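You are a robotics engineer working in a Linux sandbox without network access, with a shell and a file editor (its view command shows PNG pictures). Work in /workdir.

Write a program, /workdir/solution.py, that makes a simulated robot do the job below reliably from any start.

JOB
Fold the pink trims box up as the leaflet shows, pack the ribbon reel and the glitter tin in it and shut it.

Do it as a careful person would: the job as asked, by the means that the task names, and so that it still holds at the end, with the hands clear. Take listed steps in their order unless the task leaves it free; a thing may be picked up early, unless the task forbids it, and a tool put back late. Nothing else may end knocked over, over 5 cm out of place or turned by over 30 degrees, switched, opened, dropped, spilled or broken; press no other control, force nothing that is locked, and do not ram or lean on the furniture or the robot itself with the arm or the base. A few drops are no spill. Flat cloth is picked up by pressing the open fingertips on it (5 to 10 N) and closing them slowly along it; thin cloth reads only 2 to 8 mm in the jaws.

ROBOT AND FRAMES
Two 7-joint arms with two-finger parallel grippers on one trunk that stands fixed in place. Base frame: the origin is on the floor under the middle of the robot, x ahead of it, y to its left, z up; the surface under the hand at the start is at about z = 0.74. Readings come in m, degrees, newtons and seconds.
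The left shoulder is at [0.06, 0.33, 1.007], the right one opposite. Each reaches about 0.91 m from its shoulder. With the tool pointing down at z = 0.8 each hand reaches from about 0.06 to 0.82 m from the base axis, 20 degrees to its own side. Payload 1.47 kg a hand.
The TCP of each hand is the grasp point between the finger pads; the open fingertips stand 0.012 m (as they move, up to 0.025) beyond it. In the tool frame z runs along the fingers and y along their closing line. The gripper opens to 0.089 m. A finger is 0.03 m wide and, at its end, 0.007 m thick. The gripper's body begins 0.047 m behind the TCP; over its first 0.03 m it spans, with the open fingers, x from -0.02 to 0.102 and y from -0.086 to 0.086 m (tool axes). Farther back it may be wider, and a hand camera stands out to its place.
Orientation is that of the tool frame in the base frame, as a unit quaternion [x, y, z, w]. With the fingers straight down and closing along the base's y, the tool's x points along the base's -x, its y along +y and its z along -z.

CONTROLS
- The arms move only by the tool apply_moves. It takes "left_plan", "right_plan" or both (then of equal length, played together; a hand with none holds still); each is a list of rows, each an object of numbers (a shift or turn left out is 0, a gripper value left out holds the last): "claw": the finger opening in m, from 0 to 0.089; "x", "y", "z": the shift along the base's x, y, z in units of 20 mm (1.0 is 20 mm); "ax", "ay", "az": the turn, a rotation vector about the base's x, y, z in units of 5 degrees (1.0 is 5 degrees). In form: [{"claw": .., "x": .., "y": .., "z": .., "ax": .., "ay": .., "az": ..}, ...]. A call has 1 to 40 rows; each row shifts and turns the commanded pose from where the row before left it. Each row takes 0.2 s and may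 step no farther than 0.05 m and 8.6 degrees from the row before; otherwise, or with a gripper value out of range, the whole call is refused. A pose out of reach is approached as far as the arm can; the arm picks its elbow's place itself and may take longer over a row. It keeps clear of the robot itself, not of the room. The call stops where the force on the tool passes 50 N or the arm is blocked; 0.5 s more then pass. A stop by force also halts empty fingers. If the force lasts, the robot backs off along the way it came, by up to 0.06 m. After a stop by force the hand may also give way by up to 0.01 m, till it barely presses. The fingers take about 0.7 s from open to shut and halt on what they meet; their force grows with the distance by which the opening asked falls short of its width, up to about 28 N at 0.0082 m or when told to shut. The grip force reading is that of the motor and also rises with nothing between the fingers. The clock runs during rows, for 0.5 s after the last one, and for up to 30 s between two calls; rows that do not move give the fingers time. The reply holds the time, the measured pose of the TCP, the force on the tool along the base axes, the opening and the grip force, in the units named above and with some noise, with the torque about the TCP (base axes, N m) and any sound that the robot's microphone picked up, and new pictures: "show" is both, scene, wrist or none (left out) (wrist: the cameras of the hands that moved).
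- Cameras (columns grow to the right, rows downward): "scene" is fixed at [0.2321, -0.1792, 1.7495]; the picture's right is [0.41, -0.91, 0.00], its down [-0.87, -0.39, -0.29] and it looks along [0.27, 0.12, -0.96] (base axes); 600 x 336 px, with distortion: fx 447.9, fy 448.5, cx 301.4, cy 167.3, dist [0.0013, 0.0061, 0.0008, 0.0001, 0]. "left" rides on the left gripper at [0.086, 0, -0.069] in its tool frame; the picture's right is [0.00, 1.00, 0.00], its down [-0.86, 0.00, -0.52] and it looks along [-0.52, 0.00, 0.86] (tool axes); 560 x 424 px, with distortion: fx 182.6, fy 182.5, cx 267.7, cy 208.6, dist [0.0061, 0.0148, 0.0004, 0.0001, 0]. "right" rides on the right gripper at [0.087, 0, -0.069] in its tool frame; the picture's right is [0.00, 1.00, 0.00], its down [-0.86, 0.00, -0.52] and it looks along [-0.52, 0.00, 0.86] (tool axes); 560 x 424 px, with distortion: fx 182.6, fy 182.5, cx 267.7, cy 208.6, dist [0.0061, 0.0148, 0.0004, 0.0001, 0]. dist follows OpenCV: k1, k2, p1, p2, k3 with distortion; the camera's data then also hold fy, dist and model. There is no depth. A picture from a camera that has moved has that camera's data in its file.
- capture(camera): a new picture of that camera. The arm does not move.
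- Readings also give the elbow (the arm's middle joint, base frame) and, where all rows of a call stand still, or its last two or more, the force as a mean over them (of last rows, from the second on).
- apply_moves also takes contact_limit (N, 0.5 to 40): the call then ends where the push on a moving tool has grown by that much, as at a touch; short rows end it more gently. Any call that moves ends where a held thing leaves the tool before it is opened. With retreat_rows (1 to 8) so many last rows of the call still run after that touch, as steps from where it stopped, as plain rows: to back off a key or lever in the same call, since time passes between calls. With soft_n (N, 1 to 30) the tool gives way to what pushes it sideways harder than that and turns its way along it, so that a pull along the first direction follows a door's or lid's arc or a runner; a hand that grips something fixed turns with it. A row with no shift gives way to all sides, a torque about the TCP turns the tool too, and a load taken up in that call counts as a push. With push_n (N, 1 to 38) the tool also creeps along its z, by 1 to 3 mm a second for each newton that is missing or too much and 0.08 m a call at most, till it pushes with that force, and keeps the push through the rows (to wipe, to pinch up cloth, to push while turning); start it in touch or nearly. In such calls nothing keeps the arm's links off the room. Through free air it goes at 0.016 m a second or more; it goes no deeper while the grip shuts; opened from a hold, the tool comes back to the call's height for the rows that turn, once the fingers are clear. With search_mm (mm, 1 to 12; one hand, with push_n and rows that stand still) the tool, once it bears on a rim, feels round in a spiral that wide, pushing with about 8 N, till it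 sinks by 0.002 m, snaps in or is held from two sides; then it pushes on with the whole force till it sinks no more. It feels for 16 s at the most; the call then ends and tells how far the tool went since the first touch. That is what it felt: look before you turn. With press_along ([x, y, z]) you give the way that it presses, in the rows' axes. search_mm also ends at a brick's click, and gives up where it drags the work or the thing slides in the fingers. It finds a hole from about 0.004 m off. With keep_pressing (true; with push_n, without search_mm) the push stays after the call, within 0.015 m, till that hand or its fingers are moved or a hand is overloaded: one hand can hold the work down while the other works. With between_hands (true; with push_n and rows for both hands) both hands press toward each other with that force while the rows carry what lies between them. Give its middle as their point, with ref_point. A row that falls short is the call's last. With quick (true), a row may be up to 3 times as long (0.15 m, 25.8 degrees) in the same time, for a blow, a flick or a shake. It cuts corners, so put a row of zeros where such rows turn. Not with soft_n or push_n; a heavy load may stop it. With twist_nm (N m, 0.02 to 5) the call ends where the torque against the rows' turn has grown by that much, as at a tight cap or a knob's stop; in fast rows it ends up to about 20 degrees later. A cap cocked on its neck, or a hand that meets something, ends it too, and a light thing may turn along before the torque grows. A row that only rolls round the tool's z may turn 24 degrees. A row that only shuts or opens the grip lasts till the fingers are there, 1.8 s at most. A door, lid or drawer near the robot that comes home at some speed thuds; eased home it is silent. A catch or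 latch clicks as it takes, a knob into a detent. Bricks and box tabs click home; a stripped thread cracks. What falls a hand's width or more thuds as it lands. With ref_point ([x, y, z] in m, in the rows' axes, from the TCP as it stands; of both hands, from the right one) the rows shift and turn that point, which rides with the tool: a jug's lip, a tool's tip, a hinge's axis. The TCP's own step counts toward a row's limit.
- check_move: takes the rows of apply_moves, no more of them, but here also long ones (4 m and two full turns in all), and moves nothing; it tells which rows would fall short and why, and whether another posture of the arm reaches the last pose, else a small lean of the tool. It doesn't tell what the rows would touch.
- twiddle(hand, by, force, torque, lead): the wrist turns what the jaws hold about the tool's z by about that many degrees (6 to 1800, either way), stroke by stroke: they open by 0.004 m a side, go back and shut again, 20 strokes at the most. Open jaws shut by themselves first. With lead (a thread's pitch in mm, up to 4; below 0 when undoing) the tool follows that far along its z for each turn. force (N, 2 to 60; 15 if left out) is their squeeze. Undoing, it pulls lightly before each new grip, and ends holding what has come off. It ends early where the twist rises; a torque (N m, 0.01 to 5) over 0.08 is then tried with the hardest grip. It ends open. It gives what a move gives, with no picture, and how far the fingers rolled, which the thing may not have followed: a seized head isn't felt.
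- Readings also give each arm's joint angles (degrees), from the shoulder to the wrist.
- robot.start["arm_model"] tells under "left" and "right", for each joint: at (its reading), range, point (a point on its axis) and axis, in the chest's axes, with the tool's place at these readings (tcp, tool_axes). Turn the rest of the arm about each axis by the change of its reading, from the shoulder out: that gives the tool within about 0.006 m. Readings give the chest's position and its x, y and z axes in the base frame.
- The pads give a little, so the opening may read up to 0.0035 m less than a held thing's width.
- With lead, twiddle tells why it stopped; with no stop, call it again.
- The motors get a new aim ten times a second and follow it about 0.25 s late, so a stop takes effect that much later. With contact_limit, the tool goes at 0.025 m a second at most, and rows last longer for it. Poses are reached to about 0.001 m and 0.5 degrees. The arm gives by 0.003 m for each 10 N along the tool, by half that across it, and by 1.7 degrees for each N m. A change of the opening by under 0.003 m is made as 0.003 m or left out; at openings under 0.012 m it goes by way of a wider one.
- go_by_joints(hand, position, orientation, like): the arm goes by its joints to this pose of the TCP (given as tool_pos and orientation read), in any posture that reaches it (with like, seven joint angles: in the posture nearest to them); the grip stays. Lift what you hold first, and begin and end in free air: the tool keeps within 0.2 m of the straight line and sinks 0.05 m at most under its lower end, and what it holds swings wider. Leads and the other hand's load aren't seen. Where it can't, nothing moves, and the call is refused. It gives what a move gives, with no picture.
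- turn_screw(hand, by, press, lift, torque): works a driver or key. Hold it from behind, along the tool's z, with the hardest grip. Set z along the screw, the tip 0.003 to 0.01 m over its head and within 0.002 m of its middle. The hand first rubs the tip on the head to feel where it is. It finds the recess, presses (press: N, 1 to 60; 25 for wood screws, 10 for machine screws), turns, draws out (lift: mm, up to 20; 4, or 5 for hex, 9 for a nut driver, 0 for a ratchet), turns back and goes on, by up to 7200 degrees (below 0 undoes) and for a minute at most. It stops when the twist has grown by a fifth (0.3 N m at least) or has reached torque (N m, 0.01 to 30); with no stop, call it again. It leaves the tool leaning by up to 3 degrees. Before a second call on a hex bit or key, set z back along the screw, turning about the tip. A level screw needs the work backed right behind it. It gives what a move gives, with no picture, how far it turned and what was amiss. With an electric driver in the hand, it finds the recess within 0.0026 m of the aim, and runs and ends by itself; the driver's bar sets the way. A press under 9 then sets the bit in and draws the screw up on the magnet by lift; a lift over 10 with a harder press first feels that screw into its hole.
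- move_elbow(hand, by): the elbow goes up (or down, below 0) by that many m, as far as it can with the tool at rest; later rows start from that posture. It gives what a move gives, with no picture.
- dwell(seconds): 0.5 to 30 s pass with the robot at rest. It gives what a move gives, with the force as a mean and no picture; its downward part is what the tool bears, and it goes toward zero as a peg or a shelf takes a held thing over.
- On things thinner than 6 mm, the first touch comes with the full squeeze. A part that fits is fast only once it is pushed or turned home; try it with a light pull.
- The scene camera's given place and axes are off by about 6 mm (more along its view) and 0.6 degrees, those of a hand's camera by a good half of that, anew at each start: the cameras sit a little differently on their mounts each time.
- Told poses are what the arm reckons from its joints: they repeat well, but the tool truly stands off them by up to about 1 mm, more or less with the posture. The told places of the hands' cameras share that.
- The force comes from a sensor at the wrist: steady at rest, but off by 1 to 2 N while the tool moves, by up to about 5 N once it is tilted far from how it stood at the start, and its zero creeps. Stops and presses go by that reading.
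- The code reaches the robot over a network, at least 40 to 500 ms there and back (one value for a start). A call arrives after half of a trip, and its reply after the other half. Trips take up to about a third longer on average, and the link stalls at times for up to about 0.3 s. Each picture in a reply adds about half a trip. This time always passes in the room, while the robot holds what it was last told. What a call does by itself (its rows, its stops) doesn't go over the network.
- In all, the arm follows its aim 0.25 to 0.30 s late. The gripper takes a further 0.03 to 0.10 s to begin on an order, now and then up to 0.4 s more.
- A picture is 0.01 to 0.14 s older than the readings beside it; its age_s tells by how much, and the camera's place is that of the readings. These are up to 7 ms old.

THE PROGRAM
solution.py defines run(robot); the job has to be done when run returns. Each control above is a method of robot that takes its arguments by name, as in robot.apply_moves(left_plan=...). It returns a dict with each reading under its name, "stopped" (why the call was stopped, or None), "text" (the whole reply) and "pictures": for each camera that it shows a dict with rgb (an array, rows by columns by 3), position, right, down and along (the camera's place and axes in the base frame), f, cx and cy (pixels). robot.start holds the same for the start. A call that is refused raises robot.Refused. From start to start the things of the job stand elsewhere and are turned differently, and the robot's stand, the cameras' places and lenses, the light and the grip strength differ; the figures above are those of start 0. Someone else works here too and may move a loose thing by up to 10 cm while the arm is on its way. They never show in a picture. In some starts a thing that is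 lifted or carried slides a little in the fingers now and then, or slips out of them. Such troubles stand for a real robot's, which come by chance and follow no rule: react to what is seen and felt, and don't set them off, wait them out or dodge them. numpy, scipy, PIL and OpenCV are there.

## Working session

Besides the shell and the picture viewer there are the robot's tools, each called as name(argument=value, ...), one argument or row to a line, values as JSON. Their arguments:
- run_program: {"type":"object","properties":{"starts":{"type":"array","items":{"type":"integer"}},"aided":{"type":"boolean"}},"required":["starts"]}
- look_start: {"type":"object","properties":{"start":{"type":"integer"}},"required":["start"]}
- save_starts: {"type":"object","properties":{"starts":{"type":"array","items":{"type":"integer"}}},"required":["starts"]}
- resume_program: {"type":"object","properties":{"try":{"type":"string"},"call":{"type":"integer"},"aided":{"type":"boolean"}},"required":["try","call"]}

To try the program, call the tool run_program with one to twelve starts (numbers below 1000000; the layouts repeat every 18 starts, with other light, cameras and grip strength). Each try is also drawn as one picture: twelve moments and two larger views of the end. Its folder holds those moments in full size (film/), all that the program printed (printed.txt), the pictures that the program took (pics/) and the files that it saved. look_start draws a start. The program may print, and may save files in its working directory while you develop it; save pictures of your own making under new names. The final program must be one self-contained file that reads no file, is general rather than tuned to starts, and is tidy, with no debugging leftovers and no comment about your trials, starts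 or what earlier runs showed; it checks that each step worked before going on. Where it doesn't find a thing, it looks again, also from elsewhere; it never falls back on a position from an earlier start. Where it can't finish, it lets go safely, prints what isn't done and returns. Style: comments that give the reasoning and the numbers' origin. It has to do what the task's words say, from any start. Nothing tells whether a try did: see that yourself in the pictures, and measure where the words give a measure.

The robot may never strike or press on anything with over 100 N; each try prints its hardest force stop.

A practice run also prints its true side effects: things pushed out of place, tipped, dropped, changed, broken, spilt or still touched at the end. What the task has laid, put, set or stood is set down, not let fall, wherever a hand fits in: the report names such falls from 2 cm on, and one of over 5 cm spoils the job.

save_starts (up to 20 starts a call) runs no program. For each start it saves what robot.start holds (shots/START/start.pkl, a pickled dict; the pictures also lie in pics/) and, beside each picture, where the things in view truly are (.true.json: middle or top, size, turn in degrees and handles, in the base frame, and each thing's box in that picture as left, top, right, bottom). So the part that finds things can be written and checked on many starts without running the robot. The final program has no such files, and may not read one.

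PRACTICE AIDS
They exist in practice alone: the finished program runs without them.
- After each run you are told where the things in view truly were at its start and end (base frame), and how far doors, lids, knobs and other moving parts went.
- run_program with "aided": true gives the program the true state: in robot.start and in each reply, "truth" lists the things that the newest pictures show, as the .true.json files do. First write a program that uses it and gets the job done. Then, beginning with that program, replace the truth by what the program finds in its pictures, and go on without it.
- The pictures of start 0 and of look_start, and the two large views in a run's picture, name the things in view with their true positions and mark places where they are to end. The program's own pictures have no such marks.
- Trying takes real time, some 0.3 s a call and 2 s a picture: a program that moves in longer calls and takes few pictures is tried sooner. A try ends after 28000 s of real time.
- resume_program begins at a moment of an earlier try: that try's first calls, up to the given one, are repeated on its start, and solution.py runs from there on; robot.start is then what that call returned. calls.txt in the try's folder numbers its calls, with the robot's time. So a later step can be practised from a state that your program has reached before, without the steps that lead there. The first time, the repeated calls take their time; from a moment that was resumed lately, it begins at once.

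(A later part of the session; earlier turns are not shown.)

```bash
cd /workdir && cat src/a_geom.py src/c_rig.py src/d_plan.py
```

```text
import re
from collections import namedtuple
from functools import partial
from itertools import product

import cv2
import numpy as np
from scipy.spatial.transform import Rotation

# Lengths are in mm and angles in degrees; metres appear only where the robot is addressed.
# Two frames are used, both with z = 0 on the table: the room (the robot's base axes) and
# the box (origin in the middle of its base, U along the front wall, V toward the lid).
U, V, Z = np.eye(3)
TABLE = 740.0
HANDS = ("left", "right")
OPEN = 89.0


class Miss(Exception):
    """An attempt that went wrong and can be made again."""


class GiveUp(Exception):
    """A step that cannot be completed; the text says which."""


def other(hand):
    return HANDS[hand == "left"]


def unit(vector):
    return np.asarray(vector, float) / np.linalg.norm(vector)


def sin(degrees):
    return np.sin(np.radians(degrees))


def cos(degrees):
    return np.cos(np.radians(degrees))


def wrap(degrees):
    return (degrees + 180) % 360 - 180


def heading(degrees):
    return np.array([cos(degrees), sin(degrees), 0.0])


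def turn(axis, degrees):
    return Rotation.from_rotvec(unit(axis) * degrees, degrees=True).as_matrix()


def lean(toward, degrees):
    """The rotation that tips an upright hand's wrist toward a level direction."""
    return turn(np.cross(Z, toward), degrees)


def upright(camera):
    """Tool axes with the fingers straight down and the camera on the given side."""
    return np.column_stack([camera, np.cross(-Z, camera), -Z])


def tip_reach(width):
    """How far the fingertips stand beyond the TCP: they swing on a 55 mm crank."""
    return -29.9 + 55 * np.sqrt(1 - ((width - 18) / 110) ** 2)


# A pose of a hand: TCP, tool axes, opening, and the least number of rows to take to it.
Way = namedtuple("Way", "p R width rows", defaults=[1])


def tips_at(point, R, width, rows=1, offset=(0, 0)):
    """The pose that puts the middle between the fingertips (plus a tool x, y offset) at a point."""
    return Way(np.asarray(point, float) - R @ [*offset, tip_reach(width)], R, width, rows)


def pad_at(point, R, width, side, rows=1, corner=np.zeros(3)):
    """The pose that puts the end of the pad of the finger on `side` at a point: the middle
    of that 30 mm edge, or its corner in the direction `corner`."""
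    offset = 15 * np.sign(R[:, 0] @ corner), width / 2 * np.sign(R[:, 1] @ side)
    return tips_at(point, R, width, rows, offset)


def raised(way, by):
    return way._replace(p=way.p + by * Z, rows=1)


class Place(namedtuple("Place", "x y yaw")):
    """Where a thing lies on the table."""

    @property
    def R(self):
        c, s = cos(self.yaw), sin(self.yaw)
        return np.array([[c, -s, 0], [s, c, 0], [0, 0, 1]])

    def to_room(self, points):
        return np.asarray(points, float) @ self.R.T + [self.x, self.y, 0]

    def from_room(self, points):
        return (np.asarray(points, float) - [self.x, self.y, 0]) @ self.R

    def carry(self, way):
        return way._replace(p=self.to_room(way.p), R=self.R @ way.R)


# ---------------------------------------------------------------------------------------
# The blank, as measured on its pictures. The card is 3 mm thick and folds about its middle.

CARD = 3.0
SIDE_HINGE, SIDE_EDGE = 91.5, 145.0
EAR_HINGE = 68.0
WALL_HINGE, WALL_HEIGHT = 71.5, 53.3
FRONT_EDGE = 183.0
WING_HINGE, WING_EDGE = 87.0, 132.6
FLAP_HINGE, FLAP_EDGE = 257.8, 303.0

# A panel hangs on its parent by a crease through `hinge`; `out` points away from the crease.
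Panel = namedtuple("Panel", "parent hinge out outline")


def mirrored(half):
    return half + [(-u, v) for u, v in half[::-1]]


def make_panels():
    panels = {
        "base": Panel(None, (0, 0), V, mirrored([(91.5, -71.5), (91.5, 71.5)])),
        "front wall": Panel("base", (0, -71.5), -V, mirrored([(93, -124.3), (93, -71.5)])),
        "wall top": Panel("front wall", (0, -124.3), -V, mirrored([(93, -131.5), (93, -124.3)])),
        "inner wall": Panel("wall top", (0, -131.5), -V, mirrored(
            [(35, -183.3), (35, -186.4), (66, -186.4), (66, -183.3), (86.5, -183.3), (89.4, -131.5)])),
        "back wall": Panel("base", (0, 71.5), V, mirrored([(92, 71.5), (92, 124.8)])),
        "lid": Panel("back wall", (0, 124.8), V, mirrored([(87, 124.8), (87, 257.8)])),
        "lid flap": Panel("lid", (0, 257.8), V, mirrored([(82.5, 257.8), (71.2, 303)])),
    }
    ear = [(94.5, 68), (143.3, 68), (143.3, 108.5), (133.5, 129.1), (94.5, 129.1)]
    wing = [(87, 130), (109.5, 143), (123.5, 161), (132.6, 181), (132.6, 234.5), (87, 252)]
    for s, name in ((1, "right"), (-1, "left")):
        panels[name + " side"] = Panel("base", (s * 91.5, 0), s * U, [
            (s * 91.5, -68), (s * 145, -68), (s * 145, 68), (s * 91.5, 68)])
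        panels[name + " lid wing"] = Panel("lid", (s * 87, 0), s * U, [(s * u, v) for u, v in wing])
        for e, end in ((1, "back"), (-1, "front")):
            panels[f"{name} {end} ear"] = Panel(
                name + " side", (0, e * 68), e * V, [(s * u, e * v) for u, v in ear])
    return panels


PANELS = make_panels()
# The rolled front wall locks itself and the sides, at these angles by its outline.
ROLLED = {"front wall": 88, "wall top": 82, "inner wall": 97,
          "left side": 90, "right side": 90, "left front ear": 90, "right front ear": 90}


def named(sign):
    return "right" if sign > 0 else "left"


def is_rolled(angles):
    return angles.get("inner wall", 0) > 85


def fold(angles):
    """For each panel, the rotation and shift that take it from the flat blank to its place."""
    frames = {}
    for name, panel in PANELS.items():
        R, shift = frames.get(panel.parent, (np.eye(3), np.zeros(3)))
        angle = angles.get(name, 0)
        if angle:
            hinge = np.array([*panel.hinge, CARD / 2])
            bend = turn(np.cross(panel.out, Z), angle)
            R, shift = R @ bend, R @ (hinge - bend @ hinge) + shift
        frames[name] = R, shift
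    return frames


def along_outline(outline, spacing):
    """Points at most `spacing` apart round a closed outline."""
    corners = np.array(outline, float)
    return np.vstack([np.linspace(a, b, int(np.linalg.norm(b - a) / spacing) + 1, endpoint=False)
                      for a, b in zip(corners, np.roll(corners, -1, 0))])


def card_points(angles, spacing=15):
    """Points on the rims of all panels, in the box frame."""
    points = []
    for name, (R, shift) in fold(angles).items():
        rim = along_outline(PANELS[name].outline, spacing)
        points.append(np.column_stack([rim, np.full(len(rim), CARD / 2)]) @ R.T + shift)
    return np.vstack(points)
from b_sight import *

# ---------------------------------------------------------------------------------------
# Moving the hands.

ROW_KEYS = ("x", "y", "z", "ax", "ay", "az")
SHIFT_UNIT, TURN_UNIT = 20.0, 5.0


class Rig:
    """The robot in room coordinates, with a record of the poses last asked of it."""

    def __init__(self, robot):
        self.robot = robot
        self.reading = robot.start
        self.arms = {hand: Arm(robot.start, hand) for hand in HANDS}
        self.aim = {hand: self.pose(hand) for hand in HANDS}
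        self.cameras = {}
        self.clicks = 0

    def pose(self, hand):
        p = np.array(self.reading[hand + "_tool_pos"]) * 1000 - TABLE * Z
        R = Rotation.from_quat(self.reading[hand + "_orientation"]).as_matrix()
        return Way(p, R, float(np.clip(self.reading[hand + "_width"] * 1000, 0, OPEN)))

    def force(self, hand):
        return np.array(self.reading[hand + "_wrist_force"])

    def joints(self, hand):
        return np.array(self.reading[hand + "_joint angles"])

    def note(self, reading):
        self.reading = reading
        self.clicks += sum(line.count("click") for line in reading["text"].splitlines() if "heard" in line)

    def view(self, name, picture=None):
        picture = picture or self.robot.capture(camera=name)["pictures"][name]
        if name not in self.cameras:
            self.cameras[name] = Camera(name, picture)
        balls = [np.column_stack([self.arms[hand].balls(self.joints(hand), self.pose(hand).width)[0], ARM_RADII])
                 for hand in HANDS]
        return View(self.cameras[name], picture, np.vstack(balls))

    def rows(self, hand, ways, step, swing):
        """Rows through the poses, each with the number of the pose it leads to. The robot keeps
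        two decimals, so the rows are rounded here and what is lost is carried on to the next."""
        p, R, width = self.aim[hand][:3]
        rows = []
        for number, way in enumerate(ways):
            p0, R0 = p, R
            spin = Rotation.from_matrix(way.R @ R0.T).as_rotvec(degrees=True)
            count = int(max(way.rows, np.ceil(np.linalg.norm(way.p - p0) / step),
                            np.ceil(np.linalg.norm(spin) / swing)))
            for part in np.arange(1, count + 1) / count:
                goal = Rotation.from_rotvec(spin * part, degrees=True) * Rotation.from_matrix(R0 @ R.T)
                shift = np.round((p0 + (way.p - p0) * part - p) / SHIFT_UNIT, 2)
                twist = np.round(goal.as_rotvec(degrees=True) / TURN_UNIT, 2)
                p = p + shift * SHIFT_UNIT
                R = Rotation.from_rotvec(twist * TURN_UNIT, degrees=True).as_matrix() @ R
                row = dict(zip(ROW_KEYS, map(float, [*shift, *twist])))
                if abs(way.width - width) > 0.6:
                    row["claw"] = round(float(np.clip(way.width, 0, OPEN)) / 1000, 4)
                rows.append((row, number))
            width = way.width
        return rows, Way(p, R, width)

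    def move(self, hand, ways, step=35, swing=8, holding=False, **options):
        """Take a hand through poses. Tells whether a touch that was asked for ended the move;
        any other stop is a Miss."""
        for _ in range(12):
            rows, end = self.rows(hand, ways, step, swing)
            for first in range(0, len(rows), 40):
                plan = [row for row, _ in rows[first:first + 40]]
                self.note(self.robot.apply_moves(**{hand + "_plan": plan}, **options))
                LOG(self, hand, end, options)  #DEV
                text = self.reading["text"]
                if self.reading["stopped"] or "out of reach" in text:
                    break
            else:
                # A hand that presses finds its own depth.
                self.aim[hand] = self.pose(hand)._replace(width=end.width) if "push_n" in options else end
                return False
            self.aim[hand] = self.pose(hand)
            if "as much as was asked" in text:
                self.aim[hand] = self.aim[hand]._replace(width=end.width)
                return True
            # Card that pries at empty fingers passes for a held thing that is lost again.
            row = re.search(r"stopped in row (\d+)", text)
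            if holding or "left the tool" not in text or not row:
                break
            ways = ways[rows[min(first + int(row[1]), len(rows)) - 1][1]:]
        raise Miss(f"the {hand} hand was stopped: {self.reading['stopped'] or 'out of reach'}")

    def shift(self, hand, by, width=None, rows=1, **options):
        aim = self.aim[hand]
        return self.move(hand, [Way(aim.p + by, aim.R, aim.width if width is None else width, rows)], **options)

    def jump(self, hand, way, joints):
        """Go to a pose by the joints, in the given posture."""
        try:
            self.note(self.robot.go_by_joints(
                hand=hand, position=[float(v) for v in (way.p + TABLE * Z) / 1000],
                orientation=[float(v) for v in Rotation.from_matrix(way.R).as_quat()],
                like=[float(v) for v in joints]))
        except self.robot.Refused as refusal:
            raise Miss(f"the {hand} arm found no way: {refusal}") from None
        LOG(self, hand, way, {'like': joints})  #DEV
        if self.reading["stopped"]:
            self.aim[hand] = self.pose(hand)
            raise Miss(f"the {hand} arm was stopped: {self.reading['stopped']}")
        self.aim[hand] = way._replace(width=self.aim[hand].width)

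    def wait(self, seconds):
        for part in np.diff(np.append(np.arange(0, seconds, 30), seconds)):
            self.note(self.robot.dwell(seconds=float(part)))

#DEV
class Dev:
    n=0; job=None; loud=False; tag=''; truth={}; new={}; file=None
np.set_printoptions(precision=1,suppress=True,linewidth=200)
def SAY(*a):
    if Dev.file is None: Dev.file=open('dev.txt','w',buffering=1)
    print('#%d'%Dev.n,*a,file=Dev.file)
def ANGLES(T=None):
    T=Dev.new if T is None else T
    ab=lambda n:''.join(w[0] for w in n.split()).upper() if ' ' in n else n
    b=T.get('')
    return ' '.join('%s=%.0f'%(ab(n),q['now']) for n,q in sorted(T.items()) if abs(q.get('now',0))>0.9)+(' tilt%d'%b['tilt'] if b and b.get('tilt') else '')
def LOG(rig,hand,end,options):
    r=rig.reading
    ex=[l for l in r['text'].split('\n') if not l.startswith(('time','left_','right_','chest','left joints allow','right joints allow','stops so far'))]
    w=rig.pose(hand); B=Dev.job.box if Dev.job and Dev.job.box else Place(0,0,0)
    o='  %s tip%s e%s F%s w%.0f'%(hand[0],B.from_room(w.p+w.R[:,2]*tip_reach(w.width)),(w.p-end.p)@B.R,rig.force(hand)@B.R,w.width)
    open('joints.txt','a').write('%d %s %s %s\n'%(Dev.n,hand,'J' if 'like' in options else 'M',' '.join(map(str,rig.joints(hand)))))
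    if 'like' in options:
        d=np.abs(options['like']-rig.joints(hand)).max()
        o='  %s jump %s'%(hand[0],rig.joints(hand).round().astype(int))+(' LIKE %s'%np.round(options['like']).astype(int) if d>25 else '')
    if 'show' in options:
        import devlog; t=devlog.tplace(Dev.new)
        o+=' '+ANGLES()+(' box%s'%B.from_room([t.x,t.y,0])[:2] if t else '')
    if ex: o+=' :: '+' '.join(ex).replace('the force on the tool changed by as much as was asked; the commanded pose now lies on the row\'s line, as far along as the tool got','TOUCH')[:200]
    SAY(o)
from c_rig import *

# ---------------------------------------------------------------------------------------
# Choosing hands and postures, and getting there.

SWIVELS = (0, -35, 35, -65, 65)
# Where each hand waits: on its own side, above everything but the leaflet.
PARKS = {"left": (300, 350, 230), "right": (240, -560, 230)}
GOOD = 35.0  # so many degrees or mm to spare are as good as any more


class Room:
    """What stands in the way: the leaflet, and upright blocks (place, half sizes, height)."""

    def __init__(self):
        self.leaflet = None
        self.table_front = 0.0  # the table is known to reach so near to the robot
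        self.blocks = {"mast": (Place(-95, 0, 0), (35, 35), 1500),
                       "left pedestal": (Place(60, 330, 0), (60, 60), 250),
                       "right pedestal": (Place(60, -330, 0), (60, 60), 250)}

    def gaps(self, points):
        """How far each point is from the nearest of them."""
        gap = np.inf
        for place, half, height in self.blocks.values():
            beyond = np.abs(place.from_room(points)) - [*half, height]
            gap = np.minimum(gap, np.linalg.norm(np.maximum(beyond, 0), axis=-1) + np.minimum(beyond.max(-1), 0))
        if self.leaflet:
            # The sheet leans back on a stand, so all behind it counts as solid.
            local = self.leaflet.from_room(points)
            before = local @ unit(np.cross(LEAFLET_RISE, V))
            gap = np.minimum(gap, np.maximum.reduce(
                [before, np.abs(local[..., 1]) - LEAFLET_HALF, local[..., 2] - LEAFLET_RISE[2]]))
        return gap


# One way of doing a thing: poses in the box frame, what the doer needs to know of it, a
# handicap in degrees or mm to spare, and how many last poses come after the hold has ended.
Option = namedtuple("Option", "ways detail handicap alone", defaults=[None, 0.0, 0])
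Choice = namedtuple("Choice", "hand option joints")
Plan = namedtuple("Plan", "work hold spare")


class Planner:
    def __init__(self, rig, room):
        self.rig, self.room = rig, room
        self.out = list(HANDS)  # the hands that are away from their waiting places
        self.latest = None  # the hand and swivel last brought out
        self.failed = []  # those with which the present step has gone wrong
        self.parks = {}
        for hand in HANDS:
            way = tips_at(PARKS[hand], upright(U), OPEN)
            self.parks[hand] = way, rig.arms[hand].solve(way.p, way.R, 0)[0][0]

    def postures(self, hand, box, options, swivels):
        """All options that a hand can follow with one of the swivels, coming from its waiting
        place: their numbers, first joint angles, what they have to spare, handicaps and balls."""
        arm = self.rig.arms[hand]
        numbers = np.tile(np.arange(len(options)), len(swivels))
        swivels = np.repeat(swivels, len(options))
        p, R, width = (np.array([[way[i] for way in option.ways] for option in options])[numbers]
                       for i in range(3))
        joints, ease = arm.solve(box.to_room(p), box.R @ R, np.repeat(swivels, width.shape[1]))
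        joints, ease = joints.reshape(*width.shape, 7), ease.reshape(width.shape).min(1)
        # Neighbouring poses must not lie on the two sides of a joint's dead zone.
        fit = (ease > 0) & (np.abs(np.diff(joints, axis=1)).max((1, 2), initial=0) < 120)
        # An elbow that is swung out stays on its side: where this model takes the upper arm
        # through the upright, the robot goes round it and winds the first joint to its end.
        fit &= (swivels == 0) | (joints[..., 1].min(1) * joints[..., 1].max(1) > 0)
        numbers, swivels, width, joints, ease = (values[fit] for values in (numbers, swivels, width, joints, ease))

        parts = np.linspace(0.3, 0.85, 4)[:, None]
        path = np.concatenate([self.parks[hand][1] * (1 - parts) + joints[:, :1] * parts, joints], 1)
        balls = arm.balls(path, np.pad(width, [(0, 0), (4, 0)], "edge").ravel())
        waiting = self.rig.arms[other(hand)].balls(self.parks[other(hand)][1], OPEN)
        room = np.minimum.reduce([(self.room.gaps(balls) - ARM_RADII)[:, :-SHOULDER_BALLS].min(1),
                                  (balls[..., 2] - ARM_RADII)[:, FINGER_BALLS:].min(1),
                                  gaps(balls, BERTHS, waiting, BERTHS)])
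        # The balls are a little larger than the robot, so a gap of nothing still has some to spare.
        spare = np.minimum(np.minimum(GOOD, ease), 2 * room.reshape(path.shape[:2]).min(1) + 15)
        handicaps = np.array([options[number].handicap + 0.08 * abs(swivel) + 12 * self.failed.count((hand, swivel))
                              for number, swivel in zip(numbers, swivels)])
        return numbers, joints[:, 0], spare, handicaps, balls.reshape(*path.shape[:2], len(ARM_RADII), 3)

    def choose(self, box, works, holds=None, pairing=None, hands=HANDS):
        """Pick a working hand and one of `works`, and for the other hand one of `holds`, so that
        both have the most to spare. `pairing(work, points)` gives a further handicap for
        holding at each of the points."""
        best, plan = -np.inf, Plan(None, None, 0)
        if holds is not None:
            # Card that juts out over the table's edge cannot be pressed on.
            holds = [hold for hold in holds if hold.detail.side
                     or box.to_room(hold.detail.point)[0] > self.room.table_front]
            if not holds:
                return plan
        for hand in hands:
            numbers, joints, spare, handicaps, balls = self.postures(hand, box, works, SWIVELS)
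            holding = None
            for i in np.argsort(handicaps - spare)[:16]:
                if spare[i] - handicaps[i] <= best or spare[i] <= 0:
                    continue
                work = Choice(hand, works[numbers[i]], joints[i])
                if holds is None:
                    best, plan = spare[i] - handicaps[i], Plan(work, None, spare[i])
                    continue
                holding = holding or self.postures(other(hand), box, holds, SWIVELS[:3])
                hold_numbers, hold_joints, hold_spare, hold_handicaps, hold_balls = holding
                shared = balls[i, :balls.shape[1] - work.option.alone]
                apart = gaps(hold_balls[:, -1], BERTHS, shared, np.tile(BERTHS, len(shared)))
                least = np.minimum(np.minimum(hold_spare, spare[i]), 1.5 * apart)
                scores = np.where(least > 0, least - handicaps[i] - hold_handicaps, -np.inf)
                if pairing:
                    scores -= pairing(work.option.detail, np.array([hold.detail.point for hold in holds]))[hold_numbers]
                if scores.max(initial=-np.inf) > best:
                    top = scores.argmax()
                    hold = Choice(other(hand), holds[hold_numbers[top]], hold_joints[top])
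                    best, plan = scores[top], Plan(work, hold, least[top])
        self.score = best  #DEV
        return plan

    def rise(self, hand, height):
        """Lift a hand until all of it is so high: straight up, unless the arm has to draw in."""
        for slope in (0, 0.4, 0.8):
            pose = self.rig.pose(hand)
            short = height - underside(pose)
            inward = unit((self.rig.arms[hand].points[0] - pose.p) * [1, 1, 0])
            try:
                if short > 10:
                    self.rig.shift(hand, short * (Z + slope * inward))
                return
            except Miss:
                if self.rig.reading["stopped"]:
                    raise

    def travel(self, hand, way, joints):
        """Go by the joints; if the robot finds no way, go in two halves."""
        try:
            self.rig.jump(hand, way, joints)
        except Miss:
            if self.rig.reading["stopped"]:
                raise
            middle = (self.rig.joints(hand) + joints) / 2
            p, R, *_ = self.rig.arms[hand].forward(middle)
            self.rig.jump(hand, Way(p[0] + 40 * Z, R[0], way.width), middle)
            self.rig.jump(hand, way, joints)

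    def withdraw(self, height, keep=None):
        """Send the hands back to their waiting places, the last to come going first."""
        for hand in [hand for hand in self.out[::-1] if hand != keep]:
            self.rise(hand, height)
            self.travel(hand, *self.parks[hand])
            self.out.remove(hand)

    def enter(self, box, choice):
        """Bring a hand from its waiting place to the first pose of its option."""
        if choice is None:
            raise Miss("no posture of the arms reaches there")
        way = box.carry(choice.option.ways[0])
        if abs(way.width - self.rig.aim[choice.hand].width) > 0.6:
            self.rig.shift(choice.hand, 0, way.width)
        self.out.append(choice.hand)
        self.latest = choice.hand, round(choice.joints[2])
        self.travel(choice.hand, way, choice.joints)
```

```bash
cd /workdir && cat src/b_sight.py src/devlog.py
```

```text
from b_arm import *

# ---------------------------------------------------------------------------------------
# Pictures. Colours are taken as logarithms relative to the grey table, which rids them of
# the camera's cast and of shadows: "red" is log(R/G), "blue" is log(B/G), "light" is log G.

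PINK_RED = 0.29  # the card's red


def ramp(values, zero, one):
    return np.clip((values - zero) / (one - zero), 0, 1)


class Camera:
    """What stays the same in all pictures of a camera: its lens, its colour cast, and how it
    sits on its mount (a shift in mm and a turn in degrees, both in its own axes)."""

    def __init__(self, name, picture):
        self.mount = np.zeros(6)
        self.doubt = np.repeat([7.0, 0.6] if name == "scene" else [3.5, 0.35], 3)
        self.focal = np.array([picture["f"], picture.get("fy", picture["f"])])
        self.centre = np.array([picture["cx"], picture["cy"]])
        self.size = np.array(picture["rgb"].shape[1::-1])
        lens = np.array([[self.focal[0], 0, self.centre[0]], [0, self.focal[1], self.centre[1]], [0, 0, 1]])
        self.maps = cv2.initUndistortRectifyMap(lens, np.array(picture.get("dist", np.zeros(5)), float),
                                                None, lens, tuple(self.size.tolist()), cv2.CV_32FC1)
        self.grey = None


class View:
    def __init__(self, camera, picture, balls):
        self.camera = camera
        self.told = (np.array(picture["position"]) * 1000 - TABLE * Z,
                     Rotation.from_matrix(np.column_stack(
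                         [picture[axis] for axis in ("right", "down", "along")])).as_matrix())
        rgb = cv2.remap(np.asarray(picture["rgb"], np.float32), *camera.maps, cv2.INTER_LINEAR,
                        borderMode=cv2.BORDER_REPLICATE)
        logs = np.log(cv2.GaussianBlur(rgb, (0, 0), 0.7) + 4)
        colour = np.dstack([logs[..., 0] - logs[..., 1], logs[..., 2] - logs[..., 1], logs[..., 1]])

        # On every fourth pixel: is the robot in the way, and is the working area behind it?
        pixels = np.dstack(np.meshgrid(*(np.arange(1.5, size, 4) for size in camera.size)))
        eye, rays = self.eye(), self.rays(pixels)
        apart = np.linalg.norm(balls[:, :3] - eye, axis=1)
        balls, apart = (values[apart > balls[:, 3] + 25] for values in (balls, apart))
        free = (rays @ (balls[:, :3] - eye).T < np.sqrt(apart ** 2 - (balls[:, 3] + 5) ** 2)).all(-1)
        self.free = cv2.resize(free.astype(np.uint8), tuple(camera.size.tolist()),
                               interpolation=cv2.INTER_NEAREST) > 0
        self.free &= (np.abs(np.dstack(camera.maps) - camera.size / 2 + 0.5) < camera.size / 2 - 2).all(-1)
        self.free[[0, -1]] = self.free[:, [0, -1]] = False
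        spots = eye - rays * (eye[2] / np.minimum(rays[..., 2:], -1e-3))
        ahead = free & (np.abs(spots[..., :2] - [520, -100]) < [250, 480]).all(-1)
        samples = colour[2::4, 2::4][ahead]
        if camera.grey is None:
            camera.grey = commonest_grey(samples)
        self.red, self.blue, self.light = (colour - camera.grey).transpose(2, 0, 1)
        lit = ramp(self.light, -2.0, -1.5)  # the colour of black things is only noise
        self.pink = (lit * ramp(self.red - 0.8 * np.abs(self.blue - 0.02), 0, PINK_RED - 0.02)).astype(np.float32)

    def eye(self):
        return self.told[0] + self.told[1] @ self.camera.mount[:3]

    def axes(self):
        return self.told[1] @ Rotation.from_rotvec(self.camera.mount[3:], degrees=True).as_matrix()

    def project(self, points):
        """Pixels of points; those behind the camera land far outside the picture."""
        local = (points - self.eye()) @ self.axes()
        pixels = local[..., :2] / np.maximum(local[..., 2:], 1) * self.camera.focal + self.camera.centre
        return np.where(local[..., 2:] > 10, pixels, -1e4)

    def rays(self, pixels):
        flat = (pixels - self.camera.centre) / self.camera.focal
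        rays = np.concatenate([flat, np.ones_like(flat[..., :1])], -1) @ self.axes().T
        return rays / np.linalg.norm(rays, axis=-1, keepdims=True)

    def read(self, image, pixels):
        """The image at the nearest pixels; the border stands for all that lies outside."""
        at = np.clip(pixels + 0.5, 0, self.camera.size - 1).astype(int)
        return image[at[..., 1], at[..., 0]]


def commonest_grey(colours):
    """The table's colour: the commonest one, with a handicap on red so that the card never wins."""
    colours = colours[colours[:, 2] > np.log(50)]
    counts, *edges = np.histogram2d(colours[:, 0], colours[:, 1], 80, [(-0.4, 0.4)] * 2)
    counts = cv2.GaussianBlur(counts, (0, 0), 1.5) * np.exp(-edges[0][1:, None] / 0.15)
    peak = [edge[i] + 0.005 for edge, i in zip(edges, np.unravel_index(counts.argmax(), counts.shape))]
    return np.median(colours[(np.abs(colours[:, :2] - peak) < 0.03).all(1)], 0)


# ---------------------------------------------------------------------------------------
# Finding things: a thing is where points on it have its colour and points round it do not.

def hunt(views, colour, inside, outside, xs, ys, yaws, allowed=None):
    """The best place on a grid (of those that pass the test `allowed`), refined by halving
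    the steps, and its score (-1 to 1)."""
    points = np.vstack([inside, outside])
    weights = np.concatenate([np.full(len(part), sign * 0.5 / len(part))
                              for part, sign in ((inside, 1), (outside, -1))])
    images = [np.where(view.free, 2 * colour(view) - 1, 0).astype(np.float32) for view in views]

    def scores(places):
        result = []
        for part in np.array_split(places, len(places) // 2000 + 1):
            c, s = cos(part[:, 2:]), sin(part[:, 2:])
            spots = np.dstack([part[:, :1] + c * points[:, 0] - s * points[:, 1],
                               part[:, 1:2] + s * points[:, 0] + c * points[:, 1],
                               np.tile(points[:, 2], (len(part), 1))])
            total, seen = 0, 0
            for view, image in zip(views, images):
                pixels = view.project(spots)
                total = total + view.read(image, pixels) @ weights
                seen = seen + view.read(view.free, pixels) @ np.abs(weights)
            # Views that show nothing of a place neither count for it nor against it.
            result.append(total / np.maximum(seen, 0.8))
        return np.concatenate(result)

    places = np.array(list(product(xs, ys, yaws)), float)
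    if allowed:
        places = places[allowed(places * [1, 1, 0])]
        if not len(places):
            return None, -1
    step = np.array([axis[1] - axis[0] if len(axis) > 1 else 0 for axis in (xs, ys, yaws)], float)
    around = np.array(list(product((0, -1, 1), repeat=3)))
    for _ in range(5):
        step /= 2
        best = places[np.argsort(-scores(places))[:24]]
        places = np.unique((best[:, None] + around * step).reshape(-1, 3), axis=0)
    final = scores(places)
    near = np.abs(places - places[final.argmax()]).max(1) < 15
    return Place(*places[near & (final >= final.max() - 0.005)].mean(0)), final.max()


def rectangle(half_x, half_y, spacing, z=0.0):
    rim = along_outline([(-half_x, -half_y), (half_x, -half_y), (half_x, half_y), (-half_x, half_y)], spacing)
    return np.column_stack([rim, np.full(len(rim), z)])


def ring(radius, z, count=16):
    return np.array([radius * heading(angle) + z * Z for angle in np.arange(count) * 360 / count])


def panel_chart():
    """The flat blank at one pixel a mm, each panel drawn with its number."""
    chart = np.zeros((640, 320), np.uint8)
    for number, panel in enumerate(PANELS.values(), 1):
        cv2.fillPoly(chart, [np.round((np.array(panel.outline) + [160, 320]) * 16).astype(np.int32)],
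                     number, shift=4)
    return chart


CHART = panel_chart()


def chart_at(points):
    at = np.clip(points[..., :2] + [160.5, 320.5], 0, [319, 639]).astype(int)
    return CHART[at[..., 1], at[..., 0]]


def covered(view, pixels, place, angles):
    """Which of the pixels are pink, if the box lies and is folded so: those where the nearest
    card shows its face, for its cut edges are not pink."""
    eye, rays = place.from_room(view.eye()), view.rays(pixels) @ place.R
    pink, nearest = np.zeros(pixels.shape[:-1], bool), np.full(pixels.shape[:-1], np.inf)
    groups = {}
    for number, (R, shift) in enumerate(fold(angles).values(), 1):
        groups.setdefault(id(R), (R, shift, []))[2].append(number)
    for R, shift, numbers in groups.values():
        origin, directions = (eye - shift) @ R, rays @ R
        face = CARD * (origin[2] > CARD / 2)
        for depth in np.linspace(0, CARD, 4):
            way = (depth - origin[2]) / (directions[..., 2] + 1e-9)
            hit = (way > 0) & (way < nearest) & np.isin(chart_at(origin + way[..., None] * directions), numbers)
            pink[hit], nearest[hit] = depth == face, way[hit]
    return pink


def find_box(views, angles):
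    """The box's rough place, wherever it may lie."""
    grid = np.array([(u, v, CARD) for u in range(-132, 133, 24) for v in range(-175, 300, 26)], float)
    frames = [None, *fold(angles).values()]
    inside = np.array([frames[number][0] @ point + frames[number][1]
                       for point, number in zip(grid, chart_at(grid)) if number])
    around = np.array([(u, v, 0) for u in range(-180, 181, 15) for v in range(-215, 340, 15)], float)
    rim = card_points(angles)
    gap = gaps(around[:, None], 0, np.vstack([rim, inside]) * [1, 1, 0], 0)
    outside = around[(gap > 20) & (gap < 35)]
    return hunt(views, lambda view: view.pink, inside[::2], outside[::2],
                np.arange(200, 860, 30), np.arange(-550, 400, 30), np.arange(0, 360, 12))


LEAFLET_RISE, LEAFLET_HALF = np.array([193.0, 0, 265]), 210.0
BOARD_HALF, BOARD_TOP = (45.0, 90.0), 6.0
# The reel is 52 mm across and 18 high, the tin 48 and 17. Glare can turn either top white,
# so both are looked for as one kind of disc.
DISC_WIDTH, DISC_HEIGHT = 50.0, 18.0


def find_leaflet(views):
    """The middle of the leaflet's foot; its x points away from the robot. The paper is lighter
    and yellower than the table. Pink, which is both on it and before it, counts for neither."""
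    def paper(view):
        return 0.5 * view.pink + (1 - view.pink) * ramp(view.light - 2.5 * view.blue, 0.15, 0.45)

    def border(margin):
        edge = LEAFLET_HALF + margin
        foot = [(-margin, y, 0) if margin > 0 else -margin * unit(LEAFLET_RISE) + y * V
                for y in np.linspace(-edge, edge, 14)]
        return np.array(foot + [t * LEAFLET_RISE + y * V for t in np.linspace(0.1, 0.6, 6) for y in (-edge, edge)])

    return hunt(views, paper, np.vstack([border(-8), border(-25)]), np.vstack([border(8), border(25)]),
                np.arange(480, 1000, 18), np.arange(-520, 400, 24), np.arange(-28, 29, 7))


def find_board(views):
    """The wooden board on which the reel and the tin lie."""
    x, y = BOARD_HALF
    return hunt(views, lambda view: ramp(np.abs(view.blue), 0.06, 0.18),
                np.vstack([rectangle(x - m, y - m, 30, BOARD_TOP) for m in (5, 16)]),
                np.vstack([rectangle(x + m, y + m, 40) for m in (7, 18)]),
                np.arange(200, 860, 16), np.arange(-600, 560, 16), np.arange(0, 180, 18))


def disc_colour(view):
    """The reel's purple, the tin's gold rim (blue -0.55, where wood has -0.3), its cream label, or glare."""
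    pale = np.maximum(ramp(view.blue, -0.03, -0.09), ramp(view.light, 0.2, 0.35)) * ramp(view.red, 0.15, 0.09)
    return np.maximum.reduce([ramp(view.blue, 0.06, 0.2), ramp(view.blue, -0.34, -0.46), pale])


def centred(view, spot, z):
    """A disc's side draws the colour search off by some mm. Its top is a pattern of circles,
    so the true middle is where rings round it differ most from their neighbours."""
    spots = spot + np.array(list(product(range(-12, 13), range(-12, 13), [0])))
    pixels = view.project(spots[:, None, None] + np.array([ring(radius, z, 24) for radius in range(12, 31, 2)]))
    means = np.dstack([view.read(image, pixels).mean(2) for image in (view.red, view.blue, view.light)])
    return spots[((means[:, 2:] - means[:, :-2]) ** 2).sum((1, 2)).argmax()]


def find_discs(view, floor, allowed):
    """The middles of up to two discs that lie at the height `floor`, at places that pass the
    test `allowed`. The bluer one, which is the reel, comes first."""
    top = np.vstack([ring(radius, floor + DISC_HEIGHT, count) for radius, count in ((21, 16), (15, 8), (8, 4))])
    around = np.vstack([ring(radius, floor + DISC_HEIGHT / 2) for radius in (33, 39)])
    spots = []

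    def free(points):
        # More than 45 degrees from straight down, the picture shows the room beyond the table.
        below = np.linalg.norm(points - view.eye() * [1, 1, 0], axis=1) < view.eye()[2]
        return below & allowed(points) & (gaps(points[:, None], 0, spots) > DISC_WIDTH - 8)

    for _ in range(2):
        place, score = hunt([view], disc_colour, top, around, np.arange(180, 860, 8), np.arange(-600, 560, 8), [0], free)
        DISCLOG(place, score)  #DEV
        if score > 0.62:
            spots.append(centred(view, place.to_room([0, 0, 0]), floor + DISC_HEIGHT))
    return sorted(spots, key=lambda spot: -view.read(view.blue, view.project(top + spot)).mean())


# ---------------------------------------------------------------------------------------
# Measuring the box: its model's outline is fitted to the edges between pink and not pink.

def rim_points(spacing=7):
    """Points along the panels' rims: panel, place on the flat blank, and way along the rim."""
    numbers, points, ways = [], [], []
    for number, panel in enumerate(PANELS.values()):
        corners = np.column_stack([panel.outline, np.zeros(len(panel.outline))])
        sense = np.sign(np.cross(corners, np.roll(corners, -1, 0))[:, 2].sum())
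        for a, b in zip(corners, np.roll(corners, -1, 0)):
            count = int(np.linalg.norm(b - a) / spacing)
            for part in (np.arange(count) + 0.5) / max(count, 1):
                numbers.append(number)
                points.append(a + (b - a) * part)
                ways.append(sense * unit(b - a))
    return np.array(numbers), np.array(points), np.array(ways)


RIM_PANELS, RIM_POINTS, RIM_WAYS = rim_points()


def folded(points, panels, place, angles):
    """Points of the flat blank, each on the panel with the given index, in the room."""
    R, shift = map(np.array, zip(*fold(angles).values()))
    return place.to_room(np.einsum("nij,...nj->...ni", R[panels], points) + shift[panels])


def outline_edges(view, place, angles, reach):
    """The rim points that should lie on the outline, and how far from each, within `reach`
    pixels along the normal, the outline really is (NaN where there is none)."""
    probes = RIM_POINTS + np.array([0 * RIM_WAYS, CARD * Z + 0 * RIM_WAYS, RIM_WAYS, np.cross(Z, RIM_WAYS)])
    probes = folded(probes, RIM_PANELS, place, angles)
    lower, upper, ahead, inward = view.project(probes)
    normals = (ahead - lower)[:, ::-1] * [1, -1]
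    normals /= np.linalg.norm(normals, axis=1, keepdims=True) + 1e-9
    normals *= np.where(((inward - lower) * normals).sum(1) > 0, -1, 1)[:, None]
    top = ((probes[1] - probes[0]) * (view.eye() - probes[0])).sum(1) > 0  # which face is seen
    pixels = np.where(top[:, None], upper, lower)

    def across(distances, chosen):
        return pixels[chosen, None] + np.array(distances)[:, None] * normals[chosen, None]

    chosen = np.flatnonzero(view.read(view.free, across([-reach - 2, 0, reach + 2], slice(None))).all(1))
    chosen = chosen[(covered(view, across([-4, -2, 2, 4], chosen), place, angles) == [1, 1, 0, 0]).all(1)]
    misses = np.zeros(0)
    if len(chosen):
        distances = np.arange(-reach - 3, reach + 3.1, 0.5)
        profiles = cv2.remap(view.pink, across(distances, chosen).astype(np.float32), None, cv2.INTER_LINEAR)
        windows = np.lib.stride_tricks.sliding_window_view(profiles, 13, axis=1)
        drops = windows[..., :4].mean(-1) - windows[..., -4:].mean(-1)
        rows, best = np.arange(len(chosen)), (drops + 0.2 * (windows[..., 4] - windows[..., 8])).argmax(1)
        # The area under the profile tells where the step lies, to a fraction of a pixel.
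        window, drop = windows[rows, best], drops[rows, best]
        share = (window[:, 2:-2].mean(1) - window[:, -4:].mean(1)) / np.maximum(drop, 0.1)
        misses = np.where(drop > 0.45, distances[best + 6] + 4.5 * (share - 0.5), np.nan)
    points = RIM_POINTS[chosen] + np.outer(top[chosen], CARD * Z)
    return points, RIM_PANELS[chosen], normals[chosen], misses


def fit_box(views, place, angles, cameras=(), reaches=(12, 9, 6, 4, 3, 3)):
    """Refine the box's place, the angles of its raised panels and the mounts of `cameras`.
    Also tells what share of the expected outline was found."""
    names = [name for name, angle in angles.items() if angle]
    start = np.concatenate([place, [angles[name] for name in names], *[0 * c.mount for c in cameras]])
    locked = ROLLED if is_rolled(angles) else {}
    doubt = np.concatenate([[20, 20, 8], [1.0 if name in locked else 5.0 for name in names],
                            *[camera.doubt for camera in cameras]])
    values = np.concatenate([start[:3 + len(names)], *[camera.mount for camera in cameras]])

    def unpack(values):
        for camera, mount in zip(cameras, values[3 + len(names):].reshape(-1, 6)):
            camera.mount = mount
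        return Place(*values[:3]), dict(zip(names, values[3:]))

    for reach in reaches:
        edges = [outline_edges(view, *unpack(values), reach) for view in views]
        misses = np.concatenate([edge[3] for edge in edges])

        def positions(values):
            state = unpack(values)
            return np.concatenate([(view.project(folded(points, panels, *state)) * normals).sum(1)
                                   for view, (points, panels, normals, _) in zip(views, edges)])

        found, now = np.isfinite(misses), positions(values)
        slopes = np.column_stack([(positions(values + 0.01 * nudge) - now)[found] / 0.01
                                  for nudge in np.eye(len(values))])
        step = np.zeros(len(values))
        for _ in range(6):
            # Neighbouring edge points err alike, so each counts as good to 1.5 pixels only.
            weights = 1 / 1.5 ** 2 / (1 + ((misses[found] - slopes @ step) / (0.25 * reach)) ** 2)
            step = np.linalg.solve(slopes.T * weights @ slopes + np.diag(doubt ** -2),
                                   slopes.T * weights @ misses[found] + (start - values) / doubt ** 2)
        values = values + step
    FITLOG(locals())
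    return *unpack(values), ((np.abs(misses[found] - slopes @ step) < 1.5).sum() + 3) / (len(misses) + 4)


def likeliest(views, place, angles, states):
    """Of several ways in which some panels may stand, the one whose silhouette matches best.
    The first is the one expected, and wins where the pictures cannot tell."""
    if len(states) == 1:
        return states[0]
    scores = np.zeros(len(states))
    names = [name for name, frames in zip(PANELS, zip(*(fold({**angles, **state}).values() for state in states)))
             if any(not np.allclose(R, frames[0][0]) for R, _ in frames)]
    moving = np.isin(RIM_PANELS, [list(PANELS).index(name) for name in names])
    swept = np.vstack([folded(RIM_POINTS[moving], RIM_PANELS[moving], place, {**angles, **state}) for state in states])
    for view in views:
        corners = np.clip(view.project(swept), 0, view.camera.size)
        pixels = np.array(list(product(*map(np.arange, corners.min(0), corners.max(0), (2, 2))))).reshape(-1, 2)
        evidence = view.read(view.free, pixels) * (2 * view.read(view.pink, pixels) - 1)
        scores += [evidence @ covered(view, pixels, place, {**angles, **state}) for state in states]
    STATELOG(states, scores)  #DEV
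    scores[0] += 5
    return states[scores.argmax()]


def recognise(views, place, angles, states):
    """Which of several states the box is in, and its fit. A wrong guess at the folds pulls the
    fit aside, so guess and fit are improved in turn; a state that fits badly is ruled out."""
    tried, state = [], states[0]
    while len(tried) < 6:
        place, fitted, share = fit_box(views, place, {**angles, **state})
        tried.append((state, place, fitted, share))
        states = [each for each in states if each is not state or share > 0.8]
        if not states:
            break
        state = likeliest(views, place, angles, states)
        for result in tried:
            if result[0] is state:
                return result
    return max(tried, key=lambda result: result[3])

#DEV
LAST={}
def FITLOG(l): LAST.update(l)
def STATELOG(states,scores): LAST['states']=states; LAST['scores']=scores.copy()
DISCS=[]
def DISCLOG(place,score): DISCS.append((place,score))
import time,pickle,json,os
from e_moves import *
PIV={'':(0,0),'left side':(-91.5,0),'right side':(91.5,0),'back wall':(0,71.5),'front wall':(0,-71.5),'inside':(0,2),'lid':(0,124.8),'lid flap':(0,257.8),'wall top':(0,-124.3),'inner wall':(0,-131.5)}
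def tplace(T):
    A=[];B=[]
    for n,p in PIV.items():
        if n in T:
            q=T[n]; c=q.get('pivot') or q.get('centre') or q.get('top')
            if abs(p[1])>100 and c[2]>0.743: continue
            A.append(p); B.append(np.array(c[:2])*1000)
    if len(A)<3:
        q=T.get(''); return q and Place(q['centre'][0]*1000,q['centre'][1]*1000,q['yaw'])
    A=np.array(A)@[1,1j]; B=np.array(B)@[1,1j]
    th=np.angle(((B-B.mean())*(A-A.mean()).conj()).sum()); o=B.mean()-np.exp(1j*th)*A.mean()
    return Place(o.real,o.imag,np.degrees(th))
def tdict(*ts): return {q['name'].replace('pink trims box','').strip():q for t in ts for q in (t or [])}
T0=time.time()
def SEEN(job,what,box,fitted,share,views):
    T=tdict(*[getattr(v,'truth',None) for v in views]); B=tplace(T)
    ab=lambda n:''.join(w[0] for w in n.split()).upper() if ' ' in n else n
    o='%s %.0f %.0f %.1f share %.2f/%d'%(what,*box,share,len(LAST['misses']))
    if B: o+=' err%s %.1f'%(B.from_room([box.x,box.y,0])[:2],wrap(box.yaw-B.yaw))
    if what!='glance': o+=' | '+' '.join('%s=%s/%s'%(ab(n),'%.0f'%fitted[n] if n in fitted else '-','%.0f'%T[n]['now'] if n in T and 'now' in T[n] else '?') for n in PANELS if n in fitted or abs(T.get(n,{}).get('now',0))>1.5)
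    if what=='survey' and job.outcomes:
        i=np.argsort(-LAST['scores'])[:3]; o+=' | best '+' '.join('%s:%.0f'%('/'.join('%d'%a for a in LAST['states'][k].values()),LAST['scores'][k]-LAST['scores'][0]) for k in i)
    SAY(o)
    if Dev.keep: keep(job,what,views)
def PLANNED(job,plan):
    work,hold,spare=plan
    if not work: return SAY('plan none')
    d=work.option.detail
    o='plan %s %s score %.0f spare %.0f'%(work.hand,('hinge%s along%s cam%s'%(d.hinge[:2],d.along[:2],d.camera[:2]) if isinstance(d,Edge) else ''),job.planner.score,spare)
    if hold: w=hold.option.ways[-1]; o+=' hold %s z%s x%s'%(hold.option.detail.point,(w.R[:,2]*100).round(),(w.R[:,0]*100).round())
    SAY(o)
def FOUND(what,place,score,views):
    if what.split()[0] in('ribbon','glitter'): return
    T=tdict(*[getattr(v,'truth',None) for v in views]); q=[q for n,q in T.items() if n and what in n]
    o='found %s %s %.2f'%(what,np.array(place),score)
    if q and what not in('box','leaflet'): q=q[0]; o+=' err %s true z %.0f tilt %s'%(np.array(place[:2])-np.array(q['centre'][:2])*1000,q['centre'][2]*1000-740,q.get('tilt'))
    SAY(o)
def disc_text(spots,T):
    o=''
    for place,score in DISCS[-2:]:
        if place is None: continue
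        near=[(np.linalg.norm(np.array(T[n]['centre'][:2])*1000-place[:2]),n) for n in('ribbon reel','glitter tin') if n in T]
        e,n=min(near) if near else (999,'? ?')
        o+=' %.2f:%s'%(score,'%s~%.1f'%(n.split()[1],e) if e<25 else 'NONE(%d,%d)'%place[:2])
    if len(spots)==2 and 'ribbon reel' in T and np.linalg.norm(np.array(T['ribbon reel']['centre'][:2])*1000-spots[0][:2])>25: o+=' ORDER'
    DISCS.clear(); return o
def FOUND_DISCS(what,spots,views):
    SAY('discs',what,len(spots),disc_text(spots,tdict(*[getattr(v,'truth',None) for v in views])))
    if Dev.keep: keep(Dev.job,'discs_'+what,views)
def END(job):
    SAY('===== end real %.0f sim %.0f'%(time.time()-T0,job.rig.reading['time']))
def keep(job,what,views):
    os.makedirs('seen',exist_ok=True)
    pickle.dump(dict(what=what,box=job.box and tuple(job.box),angles=dict(job.angles),outcomes=job.outcomes,pinching=job.pinching,views=[v.raw for v in views],cams={n:(c.mount,c.grey) for n,c in job.rig.cameras.items()}),open('seen/%03d_%s.pkl'%(Dev.n,what),'wb'))
Dev.step=None; Dev.resume=None
Dev.first=lambda steps:[w for w,_,_ in steps].index(Dev.step) if Dev.step else 0
def STEP(job,what):
    SAY('=====',what,job.attempt,'real %.0f sim %.0f'%(time.time()-T0,job.rig.reading['time']))
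    save(job,what)
    if Dev.stop and Dev.stop in what or job.attempt>=Dev.tries: raise GiveUp('dev stop')
def save(job,what):
    os.makedirs('state',exist_ok=True)
    st={k:v for k,v in vars(job).items() if k not in('rig','planner','room','views')}
    pickle.dump(dict(step=what,job=st,room=vars(job.room),out=job.planner.out,aim=job.rig.aim,clicks=job.rig.clicks,cams={n:(c.mount,c.grey) for n,c in job.rig.cameras.items()},reading={k:v for k,v in job.rig.reading.items() if k not in('pictures','truth')},model=Dev.model),open('state/%03d.pkl'%Dev.n,'wb'))
Dev.slow=False; Dev.tries=9; Dev.keep=True; Dev.scan=False; Dev.stop=None; Dev.model=None
class Spy:
    """counts calls, remembers truth"""
    def __init__(s,robot,state=None):
        s._r=robot; s.Refused=robot.Refused; s.start=dict(robot.start)
        if state: s.start={**state['reading'],**state['model']}
        Dev.model={k:s.start[k] for k in('arm_model','chest axes','chest position')}
    def __getattr__(s,n):
        f=getattr(s._r,n)
        def g(**k):
            Dev.n+=1
            r=f(**k)
            if r.get('pictures'): Dev.new=tdict(r.get('truth')); Dev.last=r
            return r
        return g
_view=Rig.view
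def view(self,name,picture=None):
    picture=picture or self.robot.capture(camera=name)['pictures'][name]
    if name not in self.cameras and name in getattr(Dev,'cams',{}):
        c=self.cameras[name]=Camera(name,picture); c.mount,c.grey=Dev.cams[name]
    v=_view(self,name,picture); v.truth=Dev.last.get('truth'); v.name=name
    p=dict(picture); p['png']=cv2.imencode('.png',p.pop('rgb'))[1]
    v.raw=dict(cam=name,pic=p,truth=v.truth,balls=np.vstack([np.column_stack([self.arms[h].balls(self.joints(h),self.pose(h).width)[0],ARM_RADII]) for h in HANDS]))
    return v
Rig.view=view
def make(Job,robot):
    import glob
    if isinstance(Dev.resume,str):
        fs=[f for f in glob.glob('/workdir/runs/%s*/state/*.pkl'%Dev.resume) for r in [pickle.load(open(f,'rb'))['reading']] if abs(r['time']-robot.start['time'])<40 and np.abs(np.subtract(r['right_joint angles']+r['left_joint angles'],robot.start['right_joint angles']+robot.start['left_joint angles'])).max()<1]
        f=min(fs,key=lambda f:abs(pickle.load(open(f,'rb'))['reading']['time']-robot.start['time'])); Dev.resume=f.split('/')[3],int(f[-7:-4])
    run,call=Dev.resume or (None,0)
    st=pickle.load(open(glob.glob('/workdir/runs/%s/state/%03d.pkl'%(run,call))[0],'rb')) if run else None
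    Dev.n=call; job=Dev.job=Job(Spy(robot,st))
    if st:
        vars(job).update(st['job']); vars(job.room).update(st['room']); job.planner.out=st['out']; job.rig.aim=st['aim']; job.rig.clicks=st['clicks']; Dev.cams=st['cams']; Dev.step=st['step'].replace('crease the inner wall','roll the inner wall over')
    return job
```

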